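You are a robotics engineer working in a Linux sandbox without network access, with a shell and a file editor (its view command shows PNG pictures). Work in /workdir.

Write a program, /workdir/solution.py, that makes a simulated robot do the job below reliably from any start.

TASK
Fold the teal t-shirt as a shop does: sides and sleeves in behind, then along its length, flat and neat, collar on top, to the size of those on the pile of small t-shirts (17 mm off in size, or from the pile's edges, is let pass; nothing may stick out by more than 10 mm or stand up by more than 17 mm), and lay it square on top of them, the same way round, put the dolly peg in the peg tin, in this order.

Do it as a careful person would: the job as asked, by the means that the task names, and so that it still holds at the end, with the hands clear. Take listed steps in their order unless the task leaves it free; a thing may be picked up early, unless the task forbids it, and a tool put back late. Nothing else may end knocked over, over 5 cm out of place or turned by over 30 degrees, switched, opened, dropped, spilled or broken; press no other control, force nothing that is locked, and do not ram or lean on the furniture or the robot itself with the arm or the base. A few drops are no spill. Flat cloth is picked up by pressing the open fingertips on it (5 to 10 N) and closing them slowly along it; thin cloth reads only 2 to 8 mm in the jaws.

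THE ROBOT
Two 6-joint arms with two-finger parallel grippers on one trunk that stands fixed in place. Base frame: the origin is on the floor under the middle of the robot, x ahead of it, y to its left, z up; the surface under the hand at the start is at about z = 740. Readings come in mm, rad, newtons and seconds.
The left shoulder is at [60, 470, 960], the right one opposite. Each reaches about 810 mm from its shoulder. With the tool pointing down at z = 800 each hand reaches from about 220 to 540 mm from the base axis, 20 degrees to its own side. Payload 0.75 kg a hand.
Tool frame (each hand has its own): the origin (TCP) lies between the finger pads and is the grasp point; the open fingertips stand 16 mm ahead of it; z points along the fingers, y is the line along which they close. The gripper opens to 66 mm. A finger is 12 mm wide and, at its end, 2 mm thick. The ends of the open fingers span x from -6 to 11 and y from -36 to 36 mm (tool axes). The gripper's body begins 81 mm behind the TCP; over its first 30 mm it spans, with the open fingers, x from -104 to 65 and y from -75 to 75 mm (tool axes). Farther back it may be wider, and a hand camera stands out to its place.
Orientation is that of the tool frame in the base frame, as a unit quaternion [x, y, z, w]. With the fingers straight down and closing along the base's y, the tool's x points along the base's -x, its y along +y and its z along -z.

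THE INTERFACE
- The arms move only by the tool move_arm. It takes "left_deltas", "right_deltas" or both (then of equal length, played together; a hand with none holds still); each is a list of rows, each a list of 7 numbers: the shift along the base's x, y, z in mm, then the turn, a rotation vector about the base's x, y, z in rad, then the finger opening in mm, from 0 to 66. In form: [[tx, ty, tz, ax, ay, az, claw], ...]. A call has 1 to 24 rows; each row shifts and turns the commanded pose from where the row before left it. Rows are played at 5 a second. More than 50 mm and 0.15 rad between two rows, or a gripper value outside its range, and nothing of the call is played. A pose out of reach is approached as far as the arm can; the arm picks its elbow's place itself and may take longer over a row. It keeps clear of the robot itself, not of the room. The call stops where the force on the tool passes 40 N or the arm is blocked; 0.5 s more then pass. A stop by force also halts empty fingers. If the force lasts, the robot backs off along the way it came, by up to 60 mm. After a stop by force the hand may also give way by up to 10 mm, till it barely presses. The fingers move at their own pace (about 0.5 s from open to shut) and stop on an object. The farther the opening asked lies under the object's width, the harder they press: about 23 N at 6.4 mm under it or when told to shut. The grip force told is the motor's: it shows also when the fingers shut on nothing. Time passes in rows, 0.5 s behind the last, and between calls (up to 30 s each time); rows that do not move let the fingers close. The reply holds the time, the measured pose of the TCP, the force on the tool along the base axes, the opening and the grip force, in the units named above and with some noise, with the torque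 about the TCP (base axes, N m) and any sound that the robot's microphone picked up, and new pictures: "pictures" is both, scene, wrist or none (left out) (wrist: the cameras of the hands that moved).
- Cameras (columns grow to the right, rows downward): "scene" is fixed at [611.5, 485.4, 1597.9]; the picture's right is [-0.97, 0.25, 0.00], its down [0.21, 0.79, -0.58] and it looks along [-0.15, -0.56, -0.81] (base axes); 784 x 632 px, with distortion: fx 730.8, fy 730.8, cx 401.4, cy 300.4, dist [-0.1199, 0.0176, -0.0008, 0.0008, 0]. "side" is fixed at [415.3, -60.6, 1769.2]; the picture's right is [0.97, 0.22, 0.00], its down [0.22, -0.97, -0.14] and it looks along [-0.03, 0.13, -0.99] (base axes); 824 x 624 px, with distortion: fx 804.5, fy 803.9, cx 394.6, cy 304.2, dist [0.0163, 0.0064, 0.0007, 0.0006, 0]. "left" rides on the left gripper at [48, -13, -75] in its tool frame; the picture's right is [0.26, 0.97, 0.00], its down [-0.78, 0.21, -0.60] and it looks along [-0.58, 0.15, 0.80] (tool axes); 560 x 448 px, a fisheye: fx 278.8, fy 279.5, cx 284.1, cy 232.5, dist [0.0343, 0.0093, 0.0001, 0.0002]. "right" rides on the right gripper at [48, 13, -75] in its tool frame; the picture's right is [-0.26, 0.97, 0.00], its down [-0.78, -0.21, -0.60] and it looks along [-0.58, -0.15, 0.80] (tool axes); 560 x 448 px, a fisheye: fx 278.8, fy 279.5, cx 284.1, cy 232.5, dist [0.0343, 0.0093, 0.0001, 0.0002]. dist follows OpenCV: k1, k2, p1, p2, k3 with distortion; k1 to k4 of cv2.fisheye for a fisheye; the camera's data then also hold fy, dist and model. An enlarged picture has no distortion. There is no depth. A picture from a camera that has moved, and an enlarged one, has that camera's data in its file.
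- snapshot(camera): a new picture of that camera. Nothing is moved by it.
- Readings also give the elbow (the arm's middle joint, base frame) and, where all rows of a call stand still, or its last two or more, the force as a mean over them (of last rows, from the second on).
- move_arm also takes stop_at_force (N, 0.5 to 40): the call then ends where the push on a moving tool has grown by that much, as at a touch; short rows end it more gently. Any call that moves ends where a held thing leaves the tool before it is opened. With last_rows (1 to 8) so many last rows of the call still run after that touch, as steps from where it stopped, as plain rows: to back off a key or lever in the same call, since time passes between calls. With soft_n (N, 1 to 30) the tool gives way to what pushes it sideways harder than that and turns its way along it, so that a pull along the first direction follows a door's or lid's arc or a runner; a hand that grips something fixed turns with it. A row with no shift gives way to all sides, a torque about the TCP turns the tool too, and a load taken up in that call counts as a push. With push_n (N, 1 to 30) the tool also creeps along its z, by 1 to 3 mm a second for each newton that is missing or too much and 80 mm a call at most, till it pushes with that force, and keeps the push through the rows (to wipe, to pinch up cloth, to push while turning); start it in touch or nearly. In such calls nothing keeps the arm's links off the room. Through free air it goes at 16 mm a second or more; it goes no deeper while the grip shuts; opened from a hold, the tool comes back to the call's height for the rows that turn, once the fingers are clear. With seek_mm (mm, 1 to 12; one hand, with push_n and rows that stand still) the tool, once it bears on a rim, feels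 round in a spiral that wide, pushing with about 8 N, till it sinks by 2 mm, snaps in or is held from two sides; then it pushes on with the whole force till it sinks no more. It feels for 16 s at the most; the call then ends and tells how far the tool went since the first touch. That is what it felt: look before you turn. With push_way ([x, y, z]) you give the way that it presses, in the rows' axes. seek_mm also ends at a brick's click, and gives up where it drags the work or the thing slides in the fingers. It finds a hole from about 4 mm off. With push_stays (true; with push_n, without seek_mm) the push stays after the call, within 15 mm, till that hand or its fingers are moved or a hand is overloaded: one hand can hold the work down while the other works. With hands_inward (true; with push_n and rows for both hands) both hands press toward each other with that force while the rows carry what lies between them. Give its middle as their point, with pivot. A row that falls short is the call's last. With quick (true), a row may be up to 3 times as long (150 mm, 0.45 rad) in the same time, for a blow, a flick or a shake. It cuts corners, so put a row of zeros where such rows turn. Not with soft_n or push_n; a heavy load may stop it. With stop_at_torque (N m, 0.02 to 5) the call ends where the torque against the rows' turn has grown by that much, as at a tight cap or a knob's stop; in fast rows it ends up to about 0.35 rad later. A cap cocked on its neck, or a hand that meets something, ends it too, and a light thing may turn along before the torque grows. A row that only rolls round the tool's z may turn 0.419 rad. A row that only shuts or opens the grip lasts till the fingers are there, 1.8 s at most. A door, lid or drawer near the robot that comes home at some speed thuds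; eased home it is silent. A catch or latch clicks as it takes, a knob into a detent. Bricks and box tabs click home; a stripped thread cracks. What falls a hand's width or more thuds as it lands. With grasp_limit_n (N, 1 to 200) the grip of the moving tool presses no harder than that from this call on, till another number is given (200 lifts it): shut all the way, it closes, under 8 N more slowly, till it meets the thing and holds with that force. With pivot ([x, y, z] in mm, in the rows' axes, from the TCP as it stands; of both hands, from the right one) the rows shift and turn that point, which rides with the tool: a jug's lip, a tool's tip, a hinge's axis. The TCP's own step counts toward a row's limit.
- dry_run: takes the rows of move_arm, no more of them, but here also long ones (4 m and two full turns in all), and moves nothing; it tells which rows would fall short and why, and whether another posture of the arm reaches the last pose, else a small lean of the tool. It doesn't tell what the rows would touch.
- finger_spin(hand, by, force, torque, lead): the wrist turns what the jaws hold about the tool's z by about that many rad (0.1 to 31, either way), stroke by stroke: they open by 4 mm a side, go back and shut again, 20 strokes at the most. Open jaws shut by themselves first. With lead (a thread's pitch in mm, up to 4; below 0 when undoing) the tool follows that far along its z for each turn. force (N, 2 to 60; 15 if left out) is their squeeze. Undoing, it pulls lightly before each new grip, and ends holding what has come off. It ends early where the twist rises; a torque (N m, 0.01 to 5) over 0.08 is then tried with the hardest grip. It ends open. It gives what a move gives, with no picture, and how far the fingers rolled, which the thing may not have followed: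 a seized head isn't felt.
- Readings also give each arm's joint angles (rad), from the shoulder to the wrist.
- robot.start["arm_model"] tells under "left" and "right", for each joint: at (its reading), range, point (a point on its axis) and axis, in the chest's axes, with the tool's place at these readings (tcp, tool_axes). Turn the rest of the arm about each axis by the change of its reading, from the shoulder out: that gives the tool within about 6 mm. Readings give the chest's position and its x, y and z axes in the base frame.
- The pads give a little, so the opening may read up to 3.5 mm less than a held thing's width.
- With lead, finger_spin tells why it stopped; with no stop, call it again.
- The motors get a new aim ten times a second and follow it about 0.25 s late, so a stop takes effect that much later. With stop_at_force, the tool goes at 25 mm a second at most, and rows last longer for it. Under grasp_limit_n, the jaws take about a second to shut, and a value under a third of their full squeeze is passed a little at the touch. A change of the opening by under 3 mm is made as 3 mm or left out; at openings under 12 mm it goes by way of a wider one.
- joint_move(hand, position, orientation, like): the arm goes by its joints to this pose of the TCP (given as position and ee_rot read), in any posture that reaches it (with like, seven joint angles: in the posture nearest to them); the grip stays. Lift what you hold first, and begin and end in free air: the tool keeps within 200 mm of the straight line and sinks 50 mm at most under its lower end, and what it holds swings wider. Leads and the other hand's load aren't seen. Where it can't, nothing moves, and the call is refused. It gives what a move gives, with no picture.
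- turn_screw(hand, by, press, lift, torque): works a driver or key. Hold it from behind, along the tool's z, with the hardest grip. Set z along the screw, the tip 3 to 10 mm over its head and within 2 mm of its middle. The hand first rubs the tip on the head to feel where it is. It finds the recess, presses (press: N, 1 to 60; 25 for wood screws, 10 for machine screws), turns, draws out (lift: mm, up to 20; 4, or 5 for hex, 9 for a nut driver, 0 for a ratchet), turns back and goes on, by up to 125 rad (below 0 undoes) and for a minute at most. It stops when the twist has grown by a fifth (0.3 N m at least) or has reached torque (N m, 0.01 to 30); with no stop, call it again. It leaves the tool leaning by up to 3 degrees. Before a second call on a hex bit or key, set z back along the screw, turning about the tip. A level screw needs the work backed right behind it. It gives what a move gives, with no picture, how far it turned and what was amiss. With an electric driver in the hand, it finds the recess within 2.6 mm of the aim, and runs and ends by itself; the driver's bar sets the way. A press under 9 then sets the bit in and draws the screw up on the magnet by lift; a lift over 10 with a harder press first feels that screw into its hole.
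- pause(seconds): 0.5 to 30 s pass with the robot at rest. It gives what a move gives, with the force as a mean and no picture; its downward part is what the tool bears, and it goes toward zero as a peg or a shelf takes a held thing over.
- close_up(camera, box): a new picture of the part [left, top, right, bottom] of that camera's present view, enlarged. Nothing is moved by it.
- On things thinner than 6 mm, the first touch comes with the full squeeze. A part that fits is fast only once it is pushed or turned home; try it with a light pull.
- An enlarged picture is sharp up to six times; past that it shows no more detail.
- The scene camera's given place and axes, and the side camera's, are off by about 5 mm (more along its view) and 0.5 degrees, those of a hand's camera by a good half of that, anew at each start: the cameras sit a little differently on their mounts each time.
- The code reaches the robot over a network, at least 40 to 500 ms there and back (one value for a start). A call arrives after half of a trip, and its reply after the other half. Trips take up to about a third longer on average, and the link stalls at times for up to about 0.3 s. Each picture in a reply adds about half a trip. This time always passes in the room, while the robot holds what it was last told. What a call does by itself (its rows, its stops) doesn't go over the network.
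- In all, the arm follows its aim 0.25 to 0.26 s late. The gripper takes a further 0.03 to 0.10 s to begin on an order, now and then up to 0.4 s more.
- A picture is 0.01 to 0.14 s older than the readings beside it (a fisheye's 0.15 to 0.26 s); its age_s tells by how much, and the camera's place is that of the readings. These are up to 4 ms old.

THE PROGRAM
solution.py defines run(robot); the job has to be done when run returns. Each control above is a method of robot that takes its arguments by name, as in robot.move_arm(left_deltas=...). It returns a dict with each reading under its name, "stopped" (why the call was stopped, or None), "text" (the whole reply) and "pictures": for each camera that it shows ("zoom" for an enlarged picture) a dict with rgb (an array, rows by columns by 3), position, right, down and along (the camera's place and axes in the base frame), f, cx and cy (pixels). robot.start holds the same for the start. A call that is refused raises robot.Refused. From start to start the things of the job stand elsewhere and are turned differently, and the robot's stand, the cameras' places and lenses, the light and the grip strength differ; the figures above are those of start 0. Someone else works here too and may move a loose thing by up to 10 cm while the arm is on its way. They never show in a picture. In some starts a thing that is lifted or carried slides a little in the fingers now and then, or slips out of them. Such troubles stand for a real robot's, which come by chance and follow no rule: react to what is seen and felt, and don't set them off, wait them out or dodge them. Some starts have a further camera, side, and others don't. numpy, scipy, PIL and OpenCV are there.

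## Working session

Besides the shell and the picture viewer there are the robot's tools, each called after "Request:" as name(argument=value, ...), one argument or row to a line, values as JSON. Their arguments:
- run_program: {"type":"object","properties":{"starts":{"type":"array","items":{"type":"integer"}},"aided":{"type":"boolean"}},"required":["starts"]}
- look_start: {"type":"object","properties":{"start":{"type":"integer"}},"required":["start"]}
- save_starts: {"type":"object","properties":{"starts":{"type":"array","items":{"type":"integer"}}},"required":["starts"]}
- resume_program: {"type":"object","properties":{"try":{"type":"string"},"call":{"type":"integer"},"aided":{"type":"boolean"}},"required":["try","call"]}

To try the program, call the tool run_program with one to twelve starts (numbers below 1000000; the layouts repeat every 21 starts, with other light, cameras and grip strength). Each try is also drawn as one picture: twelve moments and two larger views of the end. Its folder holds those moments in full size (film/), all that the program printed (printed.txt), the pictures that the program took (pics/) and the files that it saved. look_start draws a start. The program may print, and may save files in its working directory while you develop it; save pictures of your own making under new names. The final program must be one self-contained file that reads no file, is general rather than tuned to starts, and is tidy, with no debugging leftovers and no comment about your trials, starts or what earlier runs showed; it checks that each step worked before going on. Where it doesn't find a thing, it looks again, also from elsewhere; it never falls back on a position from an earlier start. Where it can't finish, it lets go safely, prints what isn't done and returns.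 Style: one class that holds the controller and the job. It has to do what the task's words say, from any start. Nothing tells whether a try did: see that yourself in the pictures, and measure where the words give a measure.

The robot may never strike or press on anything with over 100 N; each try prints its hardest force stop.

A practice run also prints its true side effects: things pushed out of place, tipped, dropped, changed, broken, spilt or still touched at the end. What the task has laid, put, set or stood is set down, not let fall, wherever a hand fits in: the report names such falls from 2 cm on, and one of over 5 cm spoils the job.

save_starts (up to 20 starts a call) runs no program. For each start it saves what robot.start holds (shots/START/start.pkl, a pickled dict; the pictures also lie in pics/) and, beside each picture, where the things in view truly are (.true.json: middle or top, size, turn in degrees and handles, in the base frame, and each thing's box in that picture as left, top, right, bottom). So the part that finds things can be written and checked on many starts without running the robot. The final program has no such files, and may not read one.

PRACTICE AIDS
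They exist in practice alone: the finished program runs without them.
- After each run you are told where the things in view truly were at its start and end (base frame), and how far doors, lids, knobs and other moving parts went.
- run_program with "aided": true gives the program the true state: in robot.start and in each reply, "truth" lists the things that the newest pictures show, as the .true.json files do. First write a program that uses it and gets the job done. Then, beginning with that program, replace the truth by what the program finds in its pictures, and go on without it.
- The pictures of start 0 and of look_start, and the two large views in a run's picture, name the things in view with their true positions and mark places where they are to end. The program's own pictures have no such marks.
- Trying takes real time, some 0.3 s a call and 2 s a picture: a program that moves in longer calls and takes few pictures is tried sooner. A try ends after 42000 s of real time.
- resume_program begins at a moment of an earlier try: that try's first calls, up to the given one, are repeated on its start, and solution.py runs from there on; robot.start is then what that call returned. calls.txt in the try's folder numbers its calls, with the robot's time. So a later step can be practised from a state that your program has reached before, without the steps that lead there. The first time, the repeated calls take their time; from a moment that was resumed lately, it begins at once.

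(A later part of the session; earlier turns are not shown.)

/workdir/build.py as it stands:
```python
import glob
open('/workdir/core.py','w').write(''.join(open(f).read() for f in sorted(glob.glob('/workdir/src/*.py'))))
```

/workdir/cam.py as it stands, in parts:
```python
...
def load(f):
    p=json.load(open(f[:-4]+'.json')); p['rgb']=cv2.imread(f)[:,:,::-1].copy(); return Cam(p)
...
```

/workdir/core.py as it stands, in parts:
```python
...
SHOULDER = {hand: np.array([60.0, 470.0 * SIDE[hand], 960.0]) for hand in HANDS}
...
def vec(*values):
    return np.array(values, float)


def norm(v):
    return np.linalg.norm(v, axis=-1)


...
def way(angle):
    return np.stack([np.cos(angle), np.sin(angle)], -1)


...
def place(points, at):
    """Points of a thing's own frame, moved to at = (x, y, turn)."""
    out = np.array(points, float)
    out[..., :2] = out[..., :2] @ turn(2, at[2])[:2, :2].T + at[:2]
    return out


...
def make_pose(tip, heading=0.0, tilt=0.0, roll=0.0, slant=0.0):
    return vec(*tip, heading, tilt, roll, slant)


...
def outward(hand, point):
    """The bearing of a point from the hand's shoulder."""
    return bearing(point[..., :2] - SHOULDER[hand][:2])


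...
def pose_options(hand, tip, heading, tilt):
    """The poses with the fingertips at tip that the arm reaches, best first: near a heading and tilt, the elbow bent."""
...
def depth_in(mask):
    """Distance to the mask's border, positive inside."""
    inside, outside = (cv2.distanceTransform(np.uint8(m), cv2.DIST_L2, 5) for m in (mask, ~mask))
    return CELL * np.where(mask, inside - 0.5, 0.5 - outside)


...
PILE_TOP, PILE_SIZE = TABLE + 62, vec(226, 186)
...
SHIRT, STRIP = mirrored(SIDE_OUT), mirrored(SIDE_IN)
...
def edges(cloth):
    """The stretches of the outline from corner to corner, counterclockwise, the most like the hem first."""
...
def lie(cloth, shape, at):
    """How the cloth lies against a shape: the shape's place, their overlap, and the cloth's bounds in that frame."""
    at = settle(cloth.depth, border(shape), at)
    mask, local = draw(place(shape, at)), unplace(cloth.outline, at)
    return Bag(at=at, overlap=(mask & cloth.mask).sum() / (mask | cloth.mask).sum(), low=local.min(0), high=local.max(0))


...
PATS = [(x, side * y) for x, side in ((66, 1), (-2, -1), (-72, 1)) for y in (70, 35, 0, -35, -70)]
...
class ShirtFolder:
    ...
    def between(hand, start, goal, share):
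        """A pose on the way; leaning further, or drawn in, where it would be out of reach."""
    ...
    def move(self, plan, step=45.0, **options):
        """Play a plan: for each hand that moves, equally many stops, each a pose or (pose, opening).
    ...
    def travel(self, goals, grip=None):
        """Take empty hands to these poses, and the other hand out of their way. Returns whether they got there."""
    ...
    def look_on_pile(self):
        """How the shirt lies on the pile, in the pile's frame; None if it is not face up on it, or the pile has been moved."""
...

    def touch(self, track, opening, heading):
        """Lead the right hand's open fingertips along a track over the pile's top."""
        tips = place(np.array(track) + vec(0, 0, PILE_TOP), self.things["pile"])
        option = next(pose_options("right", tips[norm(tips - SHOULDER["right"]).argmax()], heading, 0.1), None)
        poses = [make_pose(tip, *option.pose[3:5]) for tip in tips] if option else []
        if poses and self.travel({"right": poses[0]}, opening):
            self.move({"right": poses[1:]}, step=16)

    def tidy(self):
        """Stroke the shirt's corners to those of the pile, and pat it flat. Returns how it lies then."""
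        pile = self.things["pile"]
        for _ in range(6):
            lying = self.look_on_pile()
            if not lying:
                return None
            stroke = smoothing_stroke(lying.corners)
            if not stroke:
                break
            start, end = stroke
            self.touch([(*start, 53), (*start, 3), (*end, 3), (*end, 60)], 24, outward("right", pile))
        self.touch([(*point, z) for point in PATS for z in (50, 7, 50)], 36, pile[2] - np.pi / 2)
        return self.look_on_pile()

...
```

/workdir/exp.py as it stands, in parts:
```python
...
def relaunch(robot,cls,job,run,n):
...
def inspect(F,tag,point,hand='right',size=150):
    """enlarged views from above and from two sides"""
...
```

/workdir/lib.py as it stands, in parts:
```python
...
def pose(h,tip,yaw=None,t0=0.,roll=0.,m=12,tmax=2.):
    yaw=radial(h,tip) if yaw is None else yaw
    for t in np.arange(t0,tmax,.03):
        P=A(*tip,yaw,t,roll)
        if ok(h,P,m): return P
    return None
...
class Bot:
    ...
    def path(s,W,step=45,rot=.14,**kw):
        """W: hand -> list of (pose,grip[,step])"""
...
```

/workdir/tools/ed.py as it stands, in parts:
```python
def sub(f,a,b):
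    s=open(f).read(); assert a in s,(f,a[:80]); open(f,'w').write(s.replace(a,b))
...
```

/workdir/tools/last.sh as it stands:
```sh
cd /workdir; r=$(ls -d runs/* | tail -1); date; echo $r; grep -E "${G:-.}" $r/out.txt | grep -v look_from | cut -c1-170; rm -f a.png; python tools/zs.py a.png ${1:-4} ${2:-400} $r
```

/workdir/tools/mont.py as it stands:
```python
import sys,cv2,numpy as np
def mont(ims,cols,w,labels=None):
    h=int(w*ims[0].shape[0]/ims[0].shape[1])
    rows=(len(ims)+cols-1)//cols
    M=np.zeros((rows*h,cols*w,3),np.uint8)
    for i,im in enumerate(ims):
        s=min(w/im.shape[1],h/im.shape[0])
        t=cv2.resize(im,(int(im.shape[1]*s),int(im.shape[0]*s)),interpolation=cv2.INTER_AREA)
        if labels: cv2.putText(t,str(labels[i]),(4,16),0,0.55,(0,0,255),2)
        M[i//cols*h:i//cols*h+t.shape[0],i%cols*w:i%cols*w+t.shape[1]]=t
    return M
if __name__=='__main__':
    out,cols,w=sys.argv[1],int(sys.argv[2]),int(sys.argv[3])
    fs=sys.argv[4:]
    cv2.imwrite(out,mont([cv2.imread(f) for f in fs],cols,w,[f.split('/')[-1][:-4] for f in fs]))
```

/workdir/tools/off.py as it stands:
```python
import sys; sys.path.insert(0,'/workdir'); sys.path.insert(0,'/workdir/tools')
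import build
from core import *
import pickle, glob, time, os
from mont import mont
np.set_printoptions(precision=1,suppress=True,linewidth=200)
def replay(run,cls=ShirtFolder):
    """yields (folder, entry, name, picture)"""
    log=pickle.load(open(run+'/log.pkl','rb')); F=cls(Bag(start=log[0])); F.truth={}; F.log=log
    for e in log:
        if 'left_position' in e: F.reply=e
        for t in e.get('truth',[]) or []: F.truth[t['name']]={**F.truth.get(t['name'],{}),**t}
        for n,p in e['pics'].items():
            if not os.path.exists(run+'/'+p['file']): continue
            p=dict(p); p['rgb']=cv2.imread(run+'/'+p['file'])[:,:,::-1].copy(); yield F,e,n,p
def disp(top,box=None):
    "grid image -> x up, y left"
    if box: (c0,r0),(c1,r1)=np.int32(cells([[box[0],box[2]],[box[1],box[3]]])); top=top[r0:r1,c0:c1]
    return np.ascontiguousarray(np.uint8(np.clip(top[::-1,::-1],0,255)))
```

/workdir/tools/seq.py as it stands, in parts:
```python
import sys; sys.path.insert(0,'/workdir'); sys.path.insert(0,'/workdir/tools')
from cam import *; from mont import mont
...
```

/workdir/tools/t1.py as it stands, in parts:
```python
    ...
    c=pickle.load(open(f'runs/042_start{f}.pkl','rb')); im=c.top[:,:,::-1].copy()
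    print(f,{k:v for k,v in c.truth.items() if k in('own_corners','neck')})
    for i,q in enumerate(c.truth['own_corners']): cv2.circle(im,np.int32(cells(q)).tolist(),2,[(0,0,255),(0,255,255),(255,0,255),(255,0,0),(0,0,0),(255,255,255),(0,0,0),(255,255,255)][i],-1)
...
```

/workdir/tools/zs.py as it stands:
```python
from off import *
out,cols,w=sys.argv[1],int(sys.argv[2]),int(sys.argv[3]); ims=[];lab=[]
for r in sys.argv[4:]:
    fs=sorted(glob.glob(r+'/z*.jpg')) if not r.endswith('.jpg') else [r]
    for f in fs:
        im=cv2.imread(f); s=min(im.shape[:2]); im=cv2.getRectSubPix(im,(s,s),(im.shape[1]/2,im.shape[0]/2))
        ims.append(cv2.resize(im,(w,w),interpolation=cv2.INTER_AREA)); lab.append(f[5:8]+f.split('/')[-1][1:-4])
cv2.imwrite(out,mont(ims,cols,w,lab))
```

View /workdir/a.png

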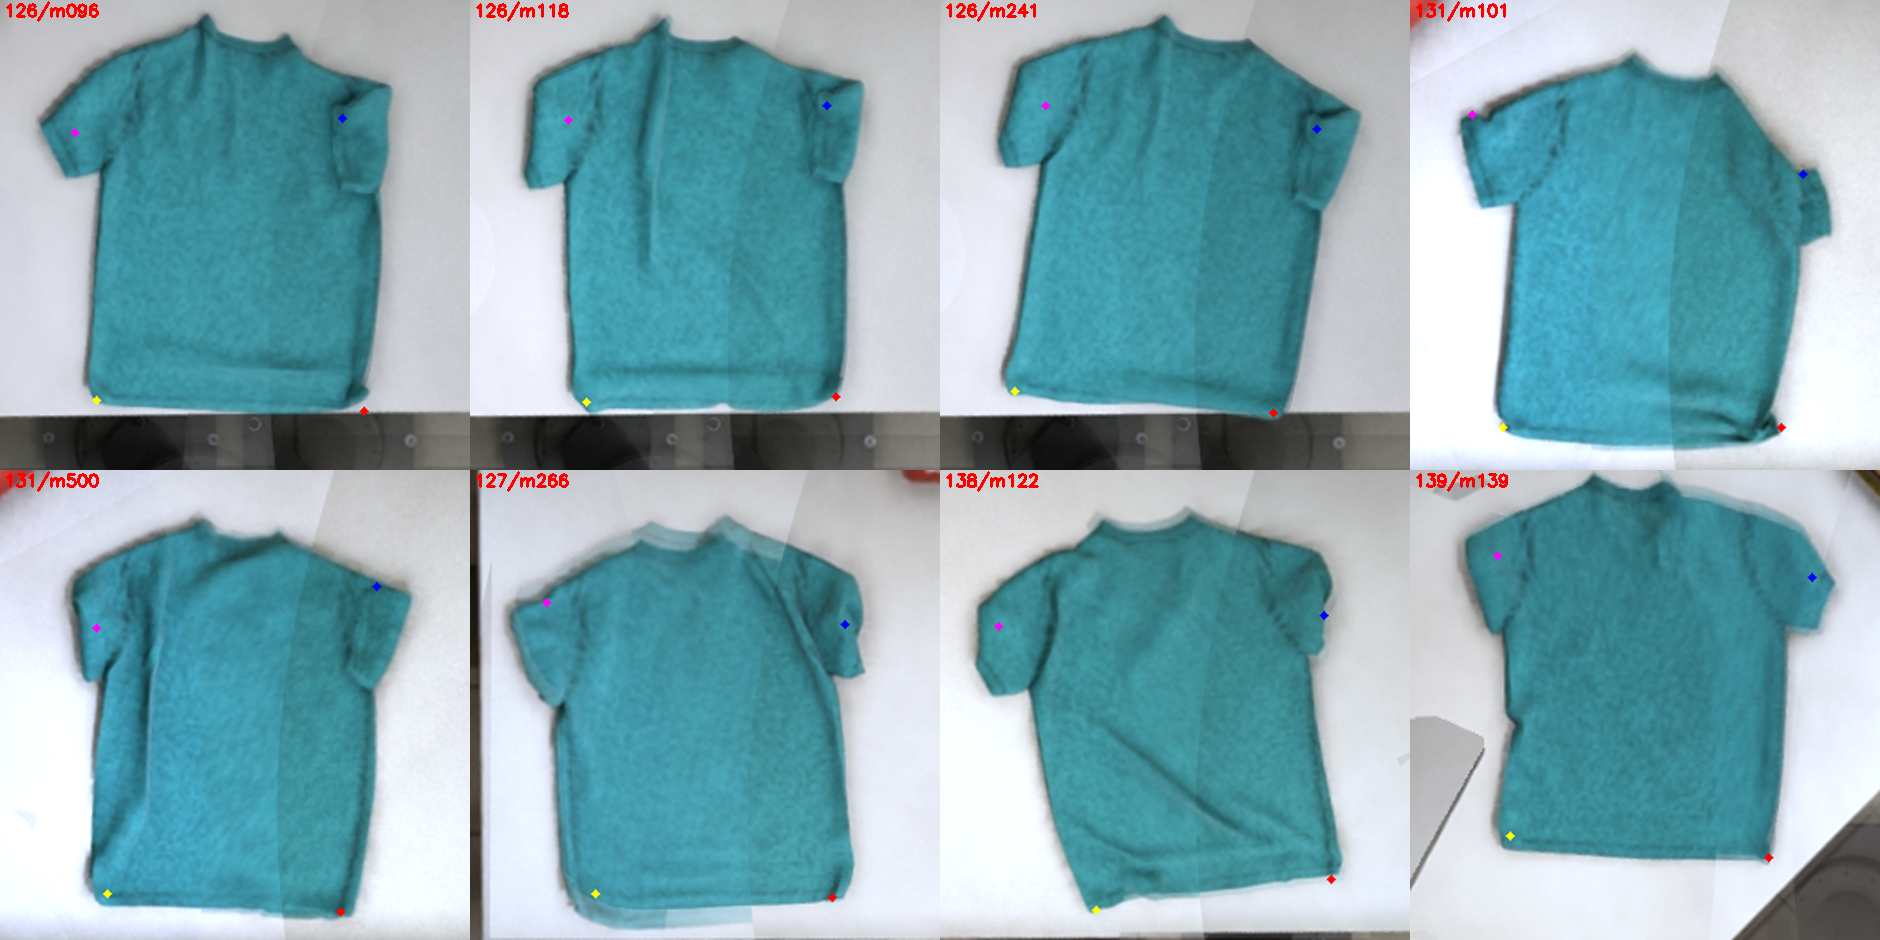

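```bash
cd /workdir; awk '/n=253 /,/n=310 /' runs/042_start126/out.txt | grep -v look_from | cut -c1-210; echo; awk '/n=500 /,/n=513 /' runs/042_start131/out.txt | grep -v look_from | cut -c1-210;  echo; awk '/n=139 /,/n=183 /' runs/042_start139/out.txt | grep -v look_from | cut -c1-210
```

```text
==  checked n=253 area=94360 hid=0.01 duck=0 [[279.0, -111.0, 744.0], [291.0, 74.0, 752.0], [614.0, 26.0, 760.0], [592.0, -165.0, 758.0]] [683.0, -41.0, 742.0] [487.0, -28.0, 746.0] 776.0
FIT [270.8  26.7] -8.8 0.860 [   0.8 -181. ] [417.   90.9] size [416.1 272. ]
   SIDES [89.6 86.3] in old frame [109.1  98.9]
#254 pinch/travel t=582.9 real=3 l:[ 297. -111.  790.] t0.5 e=[-2.  2. -2.] Fz=3 g=36.0 r:[ 533. -173.  792.] t0.1 e=[-2. -2.  1.] Fz=3 g=36.0
#257 fold_side/pinch t=585.9 real=6 l:[ 308. -118.  754.] t0.5 e=[ 3. -4. 10.] Fz=7 g=36.3 r:[ 533. -173.  745.] t0.1 e=[-1. -2.  2.] Fz=6 g=35.8
#258 fold_side/pinch t=587.0 real=9 l:[ 310. -121.  754.] t0.5 e=[ 5. -6. 15.] Fz=12 g=36.1 r:[ 535. -172.  745.] t0.1 e=[ 1. -1.  7.] Fz=10 g=35.8
#259 fold_side/pinch t=588.9 real=17 l:[ 312. -121.  754.] t0.5 e=[ 7. -7. 15.] Fz=8 g=3.6 r:[ 535. -171.  745.] t0.1 e=[ 1. -0.  7.] Fz=10 g=3.2
#260 fold_over/lead t=591.0 real=25 l:[322. -52. 783.] t0.5 e=[ 1.  1. -0.] Fz=-5 g=3.6 r:[ 543. -114.  786.] t0.3 e=[-2. -0. -1.] Fz=2 g=3.1
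#261 fold_over/release t=593.3 real=15 l:[327. -23. 833.] t0.5 e=[ 1.  1. -0.] Fz=-6 g=39.6 r:[548. -82. 840.] t0.5 e=[-2.  2.  3.] Fz=-5 g=40.0
==  checked n=274 area=76940 hid=0.03 duck=0 [[287.0, -17.0, 764.0], [283.0, 58.0, 750.0], [608.0, 21.0, 760.0], [594.0, -124.0, 753.0]] [679.0, -45.0, 742.0] [486.0, -25.0, 749.0] 783.0
FIT [255.5  13.2] -8.4 0.836 [  -9.9 -134. ] [426.8  97.1] size [436.7 231.1]
   SIDES [86.2 98.1] [ -62.6 -135.6] in old frame [72.2 84.9] [ -91.2 -143.6]
SQ [256.4  19.6] -11.7 [ -13.6 -118.8] [424.8 110.7] size [438.5 229.4] width 210.5
#275 pinch/travel t=625.3 real=4 l:[ 332.  304. 1032.] t0.1 e=[ 63. 230. 232.] Fz=4 g=35.6 r:[ 349. -291. 1031.] t0.5 e=[  44. -238.  234.] Fz=3 g=36.0
#276 pinch/travel t=630.6 real=3 l:[268.  74. 802.] t0.1 e=[-1.  1.  2.] Fz=3 g=35.6 r:[303. -54. 798.] t0.5 e=[-2. -1.  1.] Fz=3 g=36.0
#279 fold_hem/pinch t=633.7 real=6 l:[269.  85. 749.] t0.1 e=[ 2. -0.  5.] Fz=13 g=43.3 r:[302. -51. 749.] t0.5 e=[-0.  4.  8.] Fz=14 g=43.7
#280 fold_hem/pinch t=635.5 real=12 l:[269.  85. 749.] t0.1 e=[ 2. -1.  5.] Fz=11 g=0.0 r:[304. -49. 749.] t0.5 e=[2. 6. 8.] Fz=11 g=4.1
#281 put_down/release t=637.6 real=12 l:[269.  87. 792.] t0.1 e=[ 1.  1. -2.] Fz=-6 g=26.0 r:[299. -54. 793.] t0.5 e=[-3.  1.  2.] Fz=-5 g=26.0
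==  checked n=295 area=72692 hid=0.03 duck=0 [[288.0, -7.0, 759.0], [269.0, 65.0, 749.0], [595.0, 23.0, 760.0], [586.0, -121.0, 753.0]] [670.0, -40.0, 742.0] [477.0, -23.0, 748.0] 783.0
FIT [550.8 -51. ] -11.1 0.504 [-315.5 -111.4] [110.7 114.6] size [426.2 226. ]
SQ [255.6  13.8] -11.2 [ -13.5 -117.5] [412.8 108.5] size [426.3 226. ] width 204.6
#296 pinch/travel t=675.5 real=4 l:[ 330.  301. 1031.] t0.2 e=[ 64. 232. 231.] Fz=4 g=36.0 r:[ 348. -290. 1032.] t0.5 e=[  45. -239.  235.] Fz=4 g=36.0
#297 pinch/travel t=680.8 real=3 l:[265.  70. 800.] t0.2 e=[ 0.  1. -0.] Fz=4 g=36.0 r:[300. -51. 798.] t0.5 e=[-3.  1.  1.] Fz=3 g=36.0
#300 fold_hem/pinch t=684.0 real=5 l:[267.  85. 750.] t0.2 e=[ 4. -0.  6.] Fz=12 g=43.5 r:[299. -50. 749.] t0.5 e=[-1.  4.  8.] Fz=12 g=43.5
#301 fold_hem/pinch t=686.1 real=19 l:[267.  84. 750.] t0.2 e=[ 4. -2.  6.] Fz=12 g=2.2 r:[299. -47. 749.] t0.5 e=[-0.  6.  8.] Fz=11 g=4.1
#302 fold_over/lead t=689.9 real=31 l:[434.  46. 895.] t1.0 e=[-145.   28.   99.] Fz=-0 g=2.1 r:[403. -64. 847.] t0.6 e=[-99.  20.  54.] Fz=2 g=4.1
#303 fold_over/lead t=693.5 real=31 l:[577.  18. 794.] t1.0 e=[-1. -0. -2.] Fz=2 g=2.0 r:[502. -83. 792.] t0.6 e=[ 0.  1. -1.] Fz=2 g=4.1
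#304 fold_over/release t=695.9 real=17 l:[606.  12. 842.] t1.0 e=[-2.  0. -4.] Fz=-6 g=39.9 r:[531. -89. 844.] t0.6 e=[-0.  1.  1.] Fz=-4 g=40.0
==  checked n=310 area=45204 hid=0.00 duck=0 [[537.0, -51.0, 763.0], [577.0, -3.0, 765.0], [586.0, 26.0, 760.0], [580.0, -117.0, 755.0]] [663.0, -34.0, 742.0] [521.0, -34.0, 753.0] 801.0

==  spread n=500 area=127204 hid=0.00 duck=0 [[250.0, -110.0, 749.0], [271.0, 148.0, 742.0], [564.0, 161.0, 741.0], [610.0, -150.0, 755.0]] [667.0, 5.0, 744.0] [476.0, 6.0, 745.0] 767.0
FIT [253.3  16.2] -2.3 0.892 [  -1.2 -188.6] [421.  181.8] size [422.3 370.3] sleeve 3204.0
#501 pinch/travel t=1124.4 real=3 l:[549. 166. 785.] t0.1 e=[-2.  1. -1.] Fz=3 g=35.5 r:[286. 150. 786.] t0.5 e=[-1. -4. -1.] Fz=3 g=35.5
#504 fold_side/pinch t=1126.6 real=4 l:[550. 166. 740.] t0.1 e=[-1.  1.  2.] Fz=7 g=35.5 r:[289. 157. 745.] t0.5 e=[1. 1. 6.] Fz=6 g=35.5
#505 fold_side/pinch t=1127.5 real=10 l:[551. 166. 740.] t0.1 e=[0. 1. 6.] Fz=11 g=35.2 r:[291. 159. 745.] t0.5 e=[ 2.  4. 11.] Fz=9 g=35.8
#506 fold_side/pinch t=1129.2 real=21 l:[552. 164. 740.] t0.1 e=[ 2. -1.  6.] Fz=11 g=3.8 r:[292. 160. 745.] t0.5 e=[ 3.  5. 11.] Fz=8 g=3.8
#507 fold_over/lead t=1131.4 real=26 l:[549.  83. 779.] t0.4 e=[ 0. -1.  2.] Fz=2 g=3.8 r:[289.  98. 779.] t0.5 e=[-1. -1.  1.] Fz=-4 g=3.8
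#508 fold_over/release t=1133.5 real=15 l:[548.  54. 828.] t0.5 e=[ 0. -0.  0.] Fz=-4 g=39.7 r:[287.  70. 829.] t0.5 e=[-2.  0.  1.] Fz=-6 g=39.7
==  checked n=513 area=101160 hid=0.00 duck=0 [[249.0, -106.0, 749.0], [280.0, 73.0, 756.0], [555.0, 101.0, 756.0], [605.0, -143.0, 756.0]] [667.0, 11.0, 743.0] [471.0, -4.0, 748.0] 793.0

==  spread n=139 area=128248 hid=0.00 duck=0 [[311.0, -20.0, 752.0], [334.0, 267.0, 742.0], [645.0, 281.0, 745.0], [621.0, -67.0, 741.0]] [732.0, 124.0, 742.0] [539.0, 117.0, 745.0] 768.0
FIT [312.  126.1] -2.3 0.902 [  -0.5 -203.7] [415.7 201.8] size [416.2 405.4] sleeve 4724.0
#140 pinch/travel t=261.7 real=3 l:[350. 264. 782.] t0.1 e=[-2.  0.  0.] Fz=4 g=36.0 r:[ 299. -471. 1080.] t0.0 e=[-1. -1. -0.] Fz=5 g=36.0
#142 fold_side/pinch t=263.2 real=5 l:[350. 259. 737.] t0.1 e=[ 0. -1.  3.] Fz=13 g=35.6
#143 fold_side/pinch t=264.2 real=10 l:[350. 257. 738.] t0.1 e=[ 1. -3.  4.] Fz=14 g=2.9
#144 fold_over/lead t=266.0 real=17 l:[347. 205. 767.] t0.1 e=[-1.  0. -1.] Fz=2 g=2.5
#145 fold_over/release t=268.0 real=14 l:[347. 174. 818.] t0.1 e=[-0. -1.  1.] Fz=-6 g=39.6
#146 pinch/travel t=270.9 real=2 l:[609. 289. 780.] t0.1 e=[-1.  1. -2.] Fz=3 g=35.6
#148 fold_side/pinch t=272.5 real=6 l:[609. 290. 736.] t0.1 e=[2. 1. 2.] Fz=6 g=35.6
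#149 fold_side/pinch t=273.2 real=9 l:[610. 290. 736.] t0.1 e=[3. 1. 6.] Fz=10 g=35.6
#150 fold_side/pinch t=274.2 real=13 l:[610. 287. 736.] t0.1 e=[ 3. -2.  6.] Fz=11 g=3.6
#151 fold_over/lead t=276.4 real=30 l:[606. 174. 775.] t0.3 e=[-1. -1. -1.] Fz=2 g=3.2
#152 fold_over/release t=278.6 real=19 l:[606. 142. 827.] t0.5 e=[ 0. -2.  1.] Fz=-6 g=40.3
==  checked n=157 area=104048 hid=0.00 duck=0 [[308.0, -10.0, 754.0], [363.0, 189.0, 752.0], [617.0, 196.0, 761.0], [617.0, -67.0, 741.0]] [730.0, 128.0, 742.0] [538.0, 106.0, 747.0] 792.0
FIT [312.  141.8] -2.3 0.900 [   3.3 -217.7] [412.1 106.1] size [408.8 323.8]
   SIDES [102.7  84.3] in old frame [118.4 100.4]
#158 pinch/travel t=288.9 real=3 l:[326.   5. 781.] t0.1 e=[-2.  2. -1.] Fz=4 g=36.0 r:[595. -68. 786.] t0.6 e=[-2.  1. -0.] Fz=3 g=36.0
#161 fold_side/pinch t=290.8 real=9 l:[323.   0. 738.] t0.1 e=[ 1. -1.  4.] Fz=10 g=36.4 r:[600. -68. 748.] t0.6 e=[ 3.  3. 10.] Fz=9 g=36.0
#162 fold_side/pinch t=296.4 real=74 l:[323.   0. 738.] t0.1 e=[ 1. -1.  4.] Fz=9 g=4.3 r:[600. -65. 748.] t0.6 e=[ 2.  6. 10.] Fz=7 g=4.0
#163 fold_over/lead t=302.4 real=74 l:[302. 137. 779.] t0.2 e=[  7. -13.   5.] Fz=-5 g=4.0 r:[580.  69. 796.] t0.9 e=[10. -4.  5.] Fz=-6 g=3.6
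    !! ["right hand out of reach, approached as far as the arm can: row 15 (row 15: the arm can't take that pose from this posture; short by 12.0 mm and 0.105 rad)"]
#164 fold_over/lead t=303.6 real=14 l:[296. 149. 781.] t0.2 e=[ 1. -1.  7.] Fz=-4 g=4.0 r:[575.  76. 813.] t0.9 e=[ 5.  3. 22.] Fz=3 g=3.6
#165 fold_over/release t=305.7 real=12 l:[298. 179. 830.] t0.2 e=[ 1. -0.  6.] Fz=-6 g=40.0 r:[576.  74. 860.] t0.9 e=[ 6.  1. 19.] Fz=-2 g=39.6
==  checked n=170 area=63748 hid=0.00 duck=0 [[296.0, 146.0, 762.0], [357.0, 180.0, 751.0], [605.0, 190.0, 762.0], [609.0, 58.0, 768.0]] [704.0, 103.0, 742.0] [519.0, 134.0, 751.0] 793.0
FIT [294.2 175.9] -10.1 0.821 [  1.8 -91.5] [413.7  90.3] size [411.9 181.8]
   SIDES [73.4 94. ] [-66.9 -92. ] in old frame [104.4  71.9] [-59.5 -78.2]
SQ [296.  186.4] -11.9 [  2.4 -90.5] [412.3  91.1] size [409.9 181.6] width 174.3
#171 pinch/travel t=316.3 real=4 l:[ 392.  210. 1007.] t-0.1 e=[ 59.   1. 217.] Fz=5 g=36.0 r:[ 385.  -46. 1006.] t0.7 e=[  69. -153.  209.] Fz=4 g=35.6
#172 pinch/travel t=321.1 real=3 l:[330. 210. 792.] t-0.1 e=[-2. -0.  2.] Fz=4 g=36.0 r:[316. 107. 795.] t0.7 e=[-0. -1. -2.] Fz=2 g=35.6
#175 fold_hem/pinch t=322.9 real=7 l:[329. 205. 738.] t-0.1 e=[-2.  1.  4.] Fz=12 g=43.6 r:[322. 103. 748.] t0.7 e=[3. 2. 7.] Fz=9 g=43.6
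#176 fold_hem/pinch t=324.8 real=21 l:[331. 201. 738.] t-0.1 e=[-0. -3.  4.] Fz=12 g=3.6 r:[323. 104. 748.] t0.7 e=[5. 2. 7.] Fz=7 g=3.2
#177 fold_over/lead t=330.0 real=68 l:[586. 167. 786.] t0.4 e=[-1. -2. -0.] Fz=2 g=3.2 r:[564.  78. 793.] t1.0 e=[1. 0. 0.] Fz=7 g=3.2
#178 fold_over/release t=333.7 real=47 l:[616. 163. 839.] t0.6 e=[-1. -3.  3.] Fz=-5 g=40.3 r:[568.  77. 841.] t0.9 e=[-1. -0. -2.] Fz=-4 g=40.0
==  checked n=183 area=40200 hid=0.00 duck=0 [[636.0, 119.0, 746.0], [630.0, 168.0, 768.0], [603.0, 191.0, 756.0], [610.0, 58.0, 768.0]] [704.0, 105.0, 742.0] [572.0, 131.0, 756.0] 803.0
```

```bash
cd /workdir; rm -f a.png; f=""; for s in 127 130 133 134 137 138 140 141; do f="$f $(ls runs/042_start$s/z*_end.jpg)"; done; python tools/zs.py a.png 4 470 $f; awk '/REPORT on6/,/TIDY/' runs/042_start130/out.txt | cut -c1-150; awk '/REPORT on1/,/REPORT on2/' runs/042_start130/out.txt | cut -c1-150
```

```text
REPORT on6 com [-4.  6.] neck [103. -10.] [[-101, -72], [91, -87], [104, 77], [-89, 90]] z 16.0 51.0 slab [462.0, -579.0] -68.0
TIPS [[98, 27, 10], [43, -1, 9], [25, 62, 1], [15, 39, 13]]
NUDGE [-46.2  55.1] [-31.6 -10.2]
#202 touch/travel t=432.3 real=3 r:[ 398. -546.  856.] t0.1 e=[-1.  2.  1.] Fz=5 g=24.6
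#203 tidy/touch t=435.2 real=30 r:[ 374. -570.  860.] t0.1 e=[-0.  0. -2.] Fz=-7 g=24.6
#204 touch/travel t=437.7 real=2 r:[ 496. -490.  851.] t0.1 e=[ 0. -0. -1.] Fz=4 g=35.5
#205 tidy/touch t=443.1 real=41 r:[ 523. -556.  837.] t0.1 e=[ 98. 117. -15.] Fz=-5 g=35.5
#206 tidy/touch t=448.4 real=42 r:[ 503. -640.  851.] t0.1 e=[78. 34. -1.] Fz=-2 g=35.5
#207 tidy/touch t=453.7 real=65 r:[ 463. -578.  823.] t0.1 e=[ 38.  95. -29.] Fz=-6 g=35.5
#208 tidy/touch t=459.0 real=44 r:[ 395. -533.  852.] t0.1 e=[-30. 140.  -0.] Fz=-2 g=35.5
#209 tidy/touch t=464.3 real=33 r:[ 399. -609.  811.] t0.1 e=[-26.  64. -41.] Fz=8 g=35.5
#210 tidy/touch t=469.3 real=49 r:[ 423. -673.  851.] t0.1 e=[-2. -0. -1.] Fz=-6 g=35.5
#211 look_from/travel t=472.6 real=2 r:[ 430. -620.  988.] t0.2 e=[  -0.  -45. -106.] Fz=-6 g=65.9
#212 look_from/travel t=475.7 real=2 r:[ 431. -573. 1095.] t0.2 e=[1. 2. 1.] Fz=-6 g=65.9
FIT [ 458.5 -578.9] 23.7 0.942 [-107.   -90.1] [107.5  87.7] size [214.5 177.8]
LYING [[-5, 3], [-2, 3], [-3, 3], [-4, 3]] over [-2.3 -6.6 -9.1 -1.7] size [214.5 177.8] 0.942
REPORT on7 com [-13.   4.] neck [95.  0.] [[-103, -77], [88, -86], [87, 87], [-111, 81]] z 14.0 42.0 slab [462.0, -579.0] -68.0
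TIPS [[86, 35, 10], [40, -1, 9], [16, 64, 1], [1, 38, 14]]
TIDY True
REPORT on1 com [-12.   5.] neck [ 88. -14.] [[-102, -75], [91, -87], [84, 72], [-96, 82]] z 18.0 57.0 slab [462.0, -579.0] -68.0
TIPS [[70, 22, 4], [41, 0, 10], [17, 64, 1], [1, 44, 13]]
NUDGE [49.5 51.4] [25.1 -2.8]
#177 touch/travel t=358.8 real=3 r:[ 488. -512.  854.] t0.1 e=[ 0.  2. -1.] Fz=3 g=23.5
#178 tidy/touch t=361.6 real=34 r:[ 513. -504.  861.] t0.1 e=[ 0.  2. -1.] Fz=-6 g=23.5
#179 look_from/travel t=367.1 real=3 r:[ 430. -575. 1096.] t0.2 e=[0. 1. 2.] Fz=-6 g=65.9
FIT [ 468.4 -575.9] 15.3 0.892 [-108.4  -86.6] [105.3  89.1] size [213.8 175.8]
LYING [[10, -7], [2, -8], [-7, 16], [20, 15]] over [-3.   2.5 -4.1  3. ] size [213.8 175.8] 0.892
REPORT on2 com [-3.  6.] neck [ 97. -21.] [[-101, -71], [89, -97], [105, 69], [-80, 91]] z 17.0 53.0 slab [462.0, -579.0] -68.0
```

View /workdir/a.png

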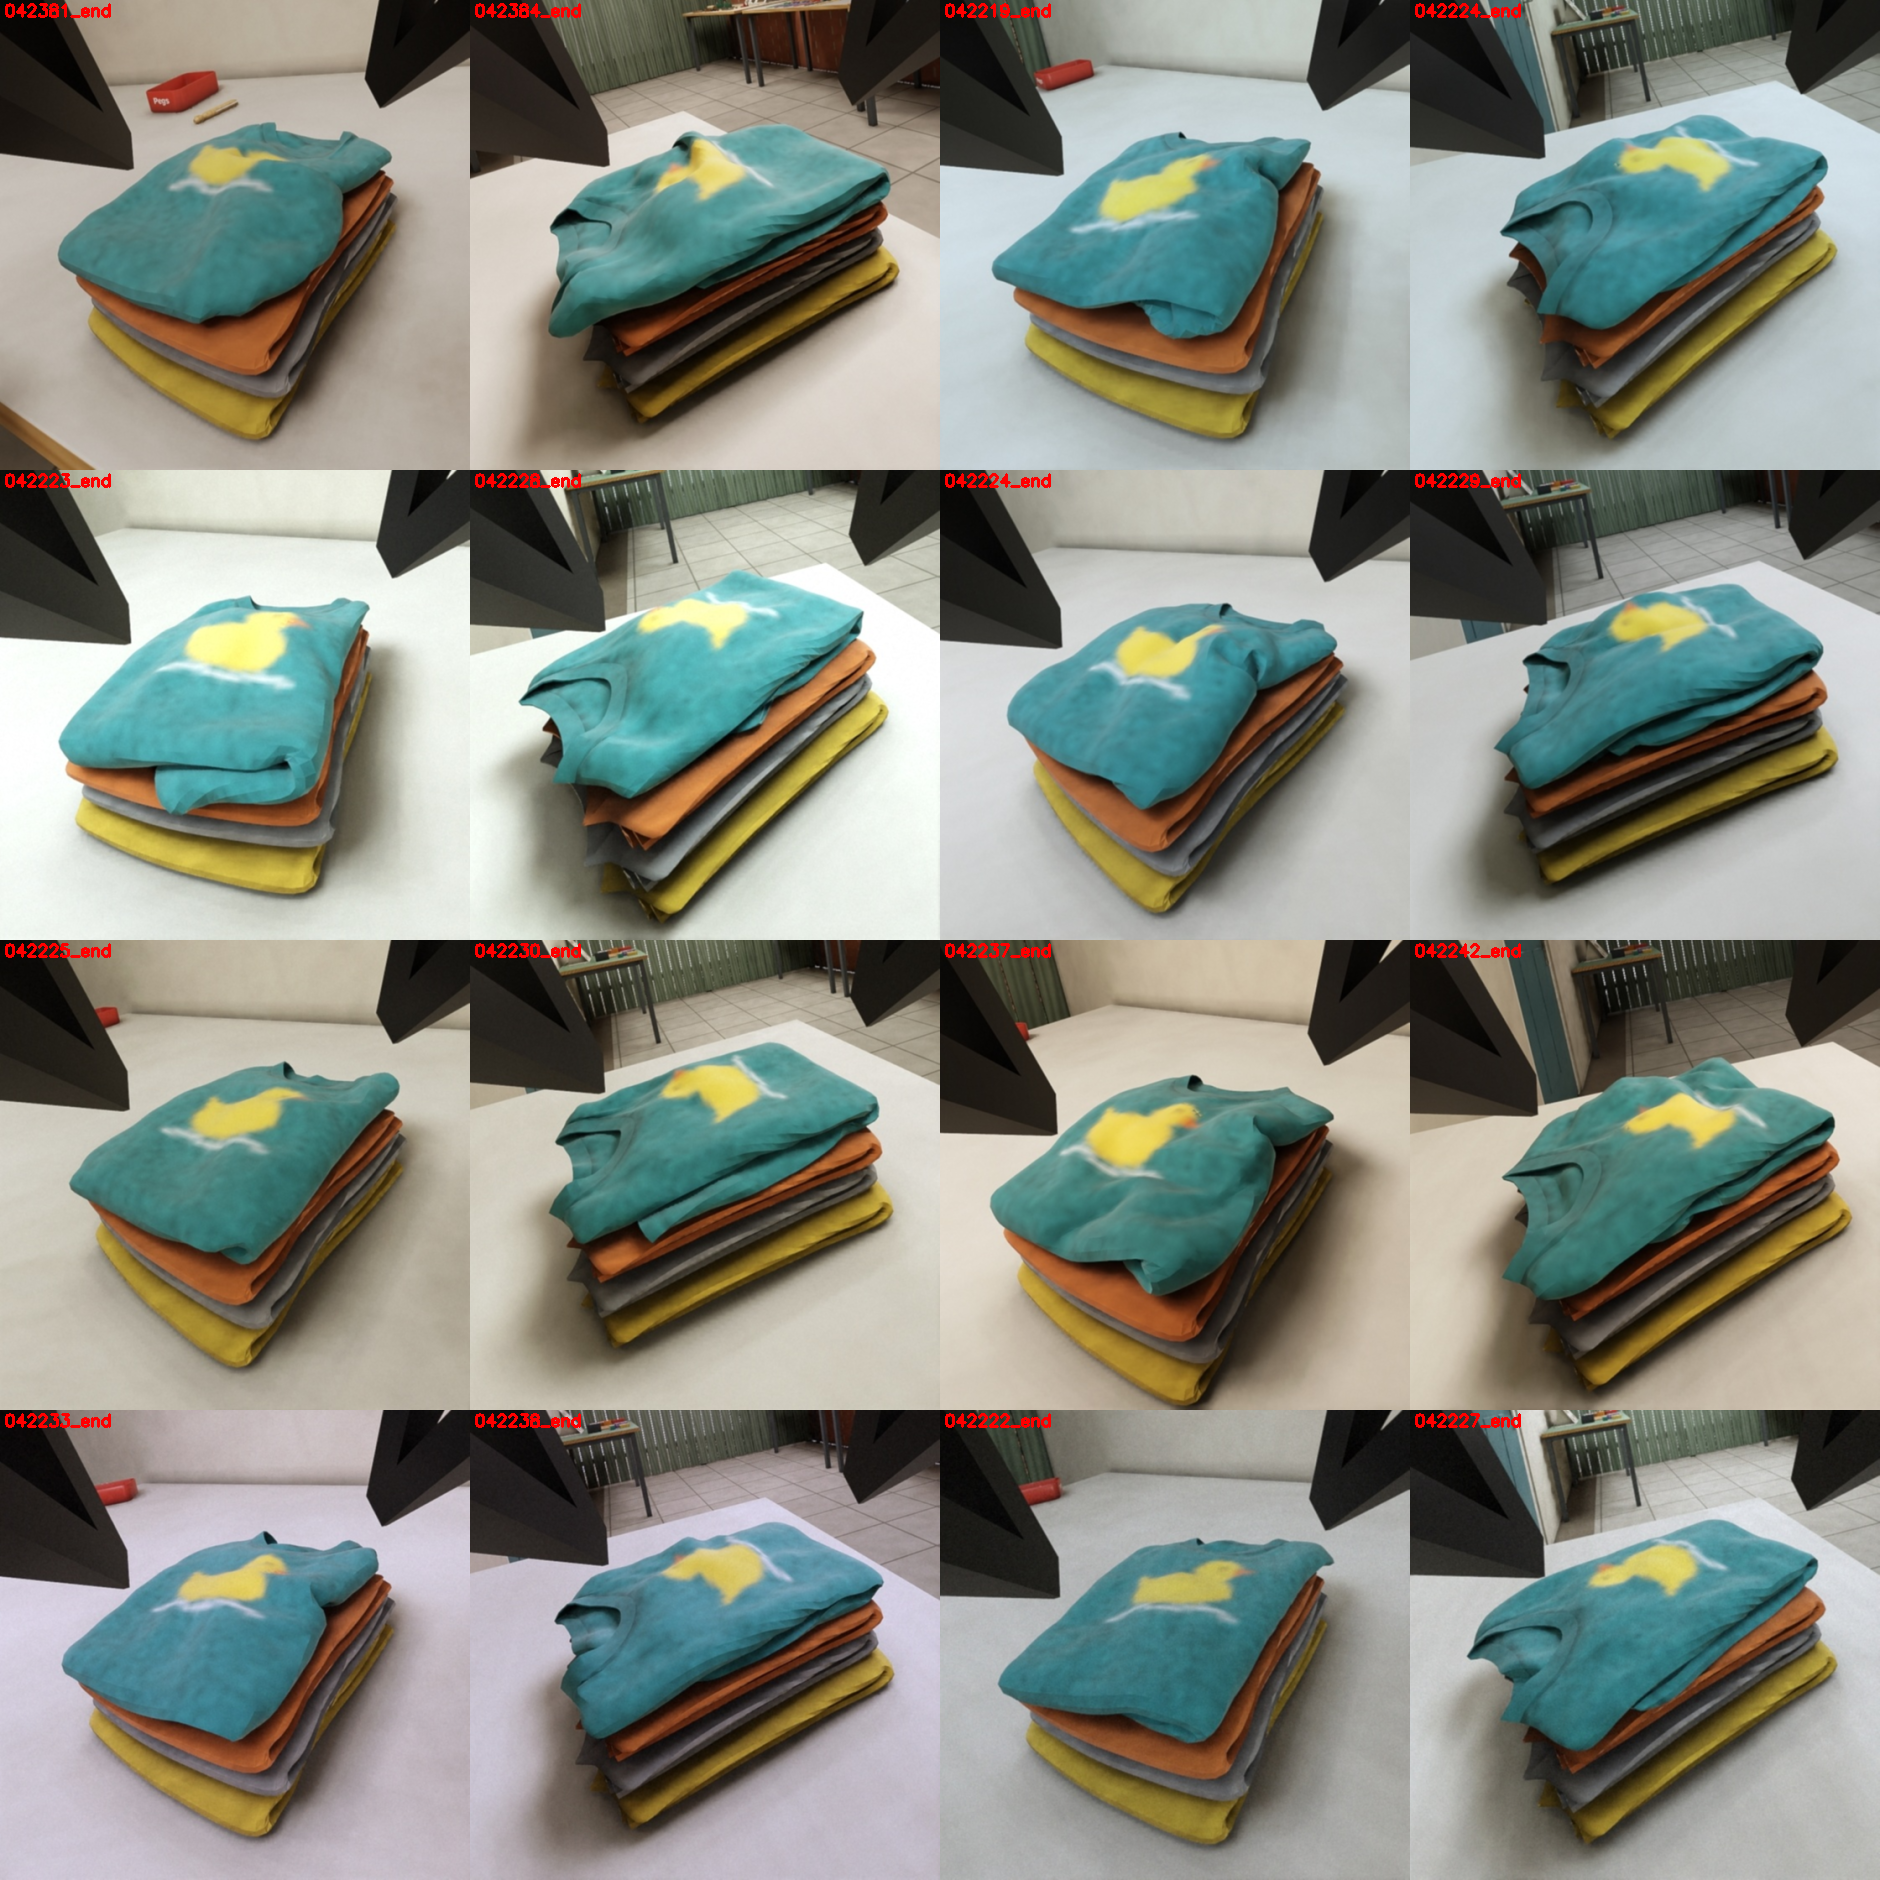

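```bash
cd /workdir; cp -r src src_old42; cp solution.py wrapper.py; cat tools/ed.py; cat > /tmp/e.py <<'E'
import sys; sys.path.insert(0,'/workdir/tools')
from ed import *
between(F,'    def touch(self','    def tidy(self','''    def touch(self, track, heading):
        """Lead the right hand's fingertips along a track (x, y, height, opening) over the pile's top."""
        tips = place(np.array(track)[:, :3] + vec(0, 0, PILE_TOP), self.things["pile"])
        option = next(pose_options("right", tips[norm(tips - SHOULDER["right"]).argmax()], heading, 0.1), None)
        stops = [(make_pose(tip, *option.pose[3:5]), point[3]) for tip, point in zip(tips, track)] if option else []
        if stops and self.travel({"right": stops[0][0]}, stops[0][1]):
            self.move({"right": stops[1:]}, step=16)

''')
sub(F,'self.touch([(*start, 53), (*start, 3), (*end, 3), (*end, 60)], 24, outward("right", pile))','self.touch([(*start, 53, 24), (*start, 3, 24), (*end, 3, 24), (*end, 60, 24)], outward("right", pile))')
sub(F,'self.touch([(*point, z) for point in PATS for z in (50, 7, 50)], 36, pile[2] - np.pi / 2)','self.touch([(*point, z, 36) for point in PATS for z in (50, 7, 50)], pile[2] - np.pi / 2)')
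E
python /tmp/e.py; python build.py; grep -n "def touch" -A9 core.py
cat > solution.py <<'E'
import sys; sys.path.insert(0,'/workdir')
from exp import *
def job(F):
    pile=F.things['pile']; h=pile[2]-np.pi/2
    def spread(pts,z=5): F.touch([(x,y,zz,g) for x,y in pts for zz,g in((58,24),(z,24),(z,38),(z,52),(z,66),(z,66),(50,66))],h)
    spread([(14,-62)]); F.look_on_pile()
    spread([(14,-25),(14,15),(14,55)]); F.look_on_pile()
    spread([(14,-66)]); F.look_on_pile()
    F.touch([(*point, z, 36) for point in PATS for z in (50, 7, 50)],h); F.look_on_pile()
    F.touch([(x,y, z, 36) for x,y in((30,-52),(30,-17),(30,17),(30,52),(-36,52),(-36,17),(-36,-17),(-36,-52)) for z in (45, 0, 45)],h); F.look_on_pile()
    inspect(F,'end',vec(*F.things['pile'][:2],815))
def run(robot): relaunch(robot,X,job,'042_start134',182)
E
tail -3 runs/042_start134/calls.txt; sed -n 178,186p runs/042_start134/calls.txt | cut -c1-100
```

```text
def sub(f,a,b):
    s=open(f).read(); assert a in s,(f,a[:80]); open(f,'w').write(s.replace(a,b))
def between(f,a,b,new):
    s=open(f).read(); i=s.index(a); j=s.index(b,i) if b else len(s); open(f,'w').write(s[:i]+new+s[j:])
G='/workdir/src/a_geometry.py'; V='/workdir/src/b_vision.py'; S='/workdir/src/b_wshirt.py'; C='/workdir/src/c_control.py'; D='/workdir/src/d_things.py'; E='/workdir/src/e_cloth.py'; F='/workdir/src/f_fold.py'
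1486:    def touch(self, track, heading):
1487-        """Lead the right hand's fingertips along a track (x, y, height, opening) over the pile's top."""
1488-        tips = place(np.array(track)[:, :3] + vec(0, 0, PILE_TOP), self.things["pile"])
1489-        option = next(pose_options("right", tips[norm(tips - SHOULDER["right"]).argmax()], heading, 0.1), None)
1490-        stops = [(make_pose(tip, *option.pose[3:5]), point[3]) for tip, point in zip(tips, track)] if option else []
1491-        if stops and self.travel({"right": stops[0][0]}, stops[0][1]):
1492-            self.move({"right": stops[1:]}, step=16)
1493-
1494-    def tidy(self):
1495-        """Stroke the shirt's corners to those of the pile, and pat it flat. Returns how it lies then."""
254 642.9 s snapshot
255 643.7 s snapshot
256 647.1 s move_arm
178 420.1 s move_arm
179 425.0 s move_arm
180 429.9 s move_arm
181 430.4 s snapshot
182 431.2 s close_up
183 437.4 s move_arm
184 440.4 s move_arm
185 446.3 s move_arm
186 446.8 s snapshot
```

```bash
cd /workdir; cat > tools/t2.py <<'E'
from off import *
out=[]
for f in sorted(glob.glob('runs/*/m[0-9]*.pkl')):
    try: c=pickle.load(open(f,'rb'))
    except Exception: continue
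    if c.area<80000 or c.tag=='checked' or 'own_corners' not in c.truth: continue
    c.depth=depth_in(c.mask); t=time.time()
    fits=[lie(c,SHIRT,vec(*(c.centre-222*way(a)),a)) for a in np.arange(12)*np.pi/6]
    out.append(Bag(f=f,area=c.area,fits=fits,edges=edges(c)[:12],truth=c.truth,dt=time.time()-t,tag=c.tag))
pickle.dump(out,open('/workdir/tools/t2.pkl','wb'))
E
nohup python tools/t2.py > tools/t2.log 2>&1 &
```

```text
(no output)
```

Request:
resume_program(
  try="042_start134",
  call=182,
  aided=true,
)

```text
start 134: the program ran to its end; ended at 616 s after 53 calls; force stops 0; side effects: none; picture: runs/043_start134/film.png
truly, at the start (base frame, mm): teal t-shirt middle [554.0, -114.0, 766.0], its own corners (two of the hem, then the upper outer ends) [[572.0, -119.0, 741.0], [533.0, -65.0, 741.0], [508.0, -31.0, 745.0], [626.0, -182.0, 741.0]], the middle of its top edge [543.0, 0.0, 741.0], 24% lying open; dolly peg middle [349.0, 39.0, 747.0], turned -44.0 degrees; peg tin top [552.0, 132.0, 744.0], turned -80.0 degrees; peg tin middle [552.0, 132.0, 765.0], turned -80.0 degrees
truly, at the end (base frame, mm): teal t-shirt middle [518.0, -676.0, 815.0], its own corners (two of the hem, then the upper outer ends) [[606.0, -655.0, 807.0], [594.0, -701.0, 810.0], [551.0, -619.0, 803.0], [550.0, -622.0, 823.0]], the middle of its top edge [628.0, -696.0, 804.0], 25% lying open; dolly peg middle [544.0, 360.0, 747.0], turned -90.0 degrees; peg tin top [766.0, 321.0, 744.0], turned -90.0 degrees; folded orange t-shirt middle [549.0, -680.0, 792.0], turned -94.0 degrees; folded grey t-shirt middle [559.0, -684.0, 771.0], turned -92.0 degrees; folded yellow t-shirt middle [553.0, -681.0, 750.0], turned -95.0 degrees
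```

```bash
cd /workdir; cat tools/t2.log; ls -la tools/t2.pkl; G="LYING|REPORT|touch t" bash tools/last.sh 4 420; grep -E "PILE|REPORT on1" runs/042_start134/out.txt | cut -c1-200
```

```text
-rw-r--r-- 1 agent agent 1799273 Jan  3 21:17 tools/t2.pkl
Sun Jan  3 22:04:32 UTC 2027
runs/043_start134
#185 spread/touch t=447.3 real=101 r:[ 555. -742.  853.] t0.1 e=[-0.  1.  1.] Fz=-5 g=66.0
LYING [[-4, -5], [-3, -5], [-10, 4], [3, 4]] over [ -3.1   5.3 -12.4  -8.5] size [208.8 179.8] 0.881
REPORT on1 com [-11.   3.] neck [ 95. -19.] [[-101, -75], [102, -75], [86, 74], [-109, 62]] z 18.0 53.0 slab [549.0, -680.0] -94.0
#192 spread/touch t=469.6 real=58 r:[ 563. -664.  813.] t0.1 e=[  3. -37. -39.] Fz=8 g=51.4
#193 spread/touch t=475.2 real=62 r:[ 561. -622.  852.] t0.1 e=[ 1.  4. -0.] Fz=-6 g=65.6
LYING [[-25, 0], [-16, 0], [-18, -3], [-23, -3]] over [ 15.5  -2.3 -24.2  -6.4] size [215.8 177.5] 0.905
REPORT on2 com [-30.   3.] neck [79. -8.] [[-120, -74], [74, -86], [67, 81], [-132, 56]] z 15.0 44.0 slab [549.0, -680.0] -94.0
#200 spread/touch t=495.0 real=25 r:[ 555. -749.  854.] t0.1 e=[ 0. -2.  2.] Fz=-6 g=66.0
LYING [[-24, -2], [-19, -2], [-23, 0], [-20, 0]] over [ 15.5  -0.4 -24.3  -7.1] size [218.  178.3] 0.910
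REPORT on3 com [-32.   2.] neck [ 77. -11.] [[-122, -73], [72, -88], [68, 79], [-132, 57]] z 15.0 44.0 slab [549.0, -680.0] -94.0
#207 job/touch t=516.9 real=26 r:[ 609. -685.  837.] t0.5 e=[140.  62. -15.] Fz=-5 g=36.0
#208 job/touch t=522.5 real=23 r:[ 568. -750.  853.] t0.5 e=[99. -3.  1.] Fz=-2 g=36.0
#209 job/touch t=528.1 real=38 r:[ 545. -679.  815.] t0.5 e=[ 76.  69. -37.] Fz=10 g=35.8
#210 job/touch t=533.8 real=48 r:[ 519. -607.  852.] t0.5 e=[ 50. 141.   0.] Fz=-3 g=36.0
#211 job/touch t=539.4 real=28 r:[ 471. -676.  822.] t0.5 e=[  3.  71. -30.] Fz=5 g=36.0
#212 job/touch t=544.8 real=48 r:[ 467. -747.  851.] t0.5 e=[-2.  0. -1.] Fz=-6 g=36.0
LYING [[-22, -3], [-21, -3], [-22, -2], [-22, -2]] over [ 16.7  -0.3 -26.   -6.7] size [217.4 178.7] 0.920
REPORT on4 com [-32.   2.] neck [ 79. -10.] [[-124, -73], [72, -88], [71, 79], [-132, 58]] z 13.0 38.0 slab [549.0, -680.0] -94.0
#219 job/touch t=567.2 real=32 r:[ 577. -664.  848.] t0.2 e=[72. 67.  1.] Fz=-5 g=36.2
#220 job/touch t=573.0 real=25 r:[ 508. -662.  832.] t0.2 e=[  3.  69. -15.] Fz=4 g=35.6
#221 job/touch t=578.6 real=40 r:[ 506. -731.  847.] t0.2 e=[-0.  0. -0.] Fz=-6 g=35.6
LYING [[-20, -4], [-21, -4], [-21, -1], [-20, -1]] over [ 15.5  -0.1 -26.   -6.6] size [216.9 178.8] 0.926
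REPORT on5 com [-31.   2.] neck [ 80. -10.] [[-124, -73], [71, -89], [73, 78], [-132, 59]] z 13.0 35.0 slab [549.0, -680.0] -94.0
PILE [ 544.  -680.9] -2.7 [([549.0, -680.0], -4), ([559.0, -684.0], -2), ([553.0, -681.0], -5)]
REPORT on1 com [-12.   4.] neck [ 85. -19.] [[-97, -76], [78, -97], [84, 75], [-109, 64]] z 19.0 58.0 slab [549.0, -680.0] -94.0
```

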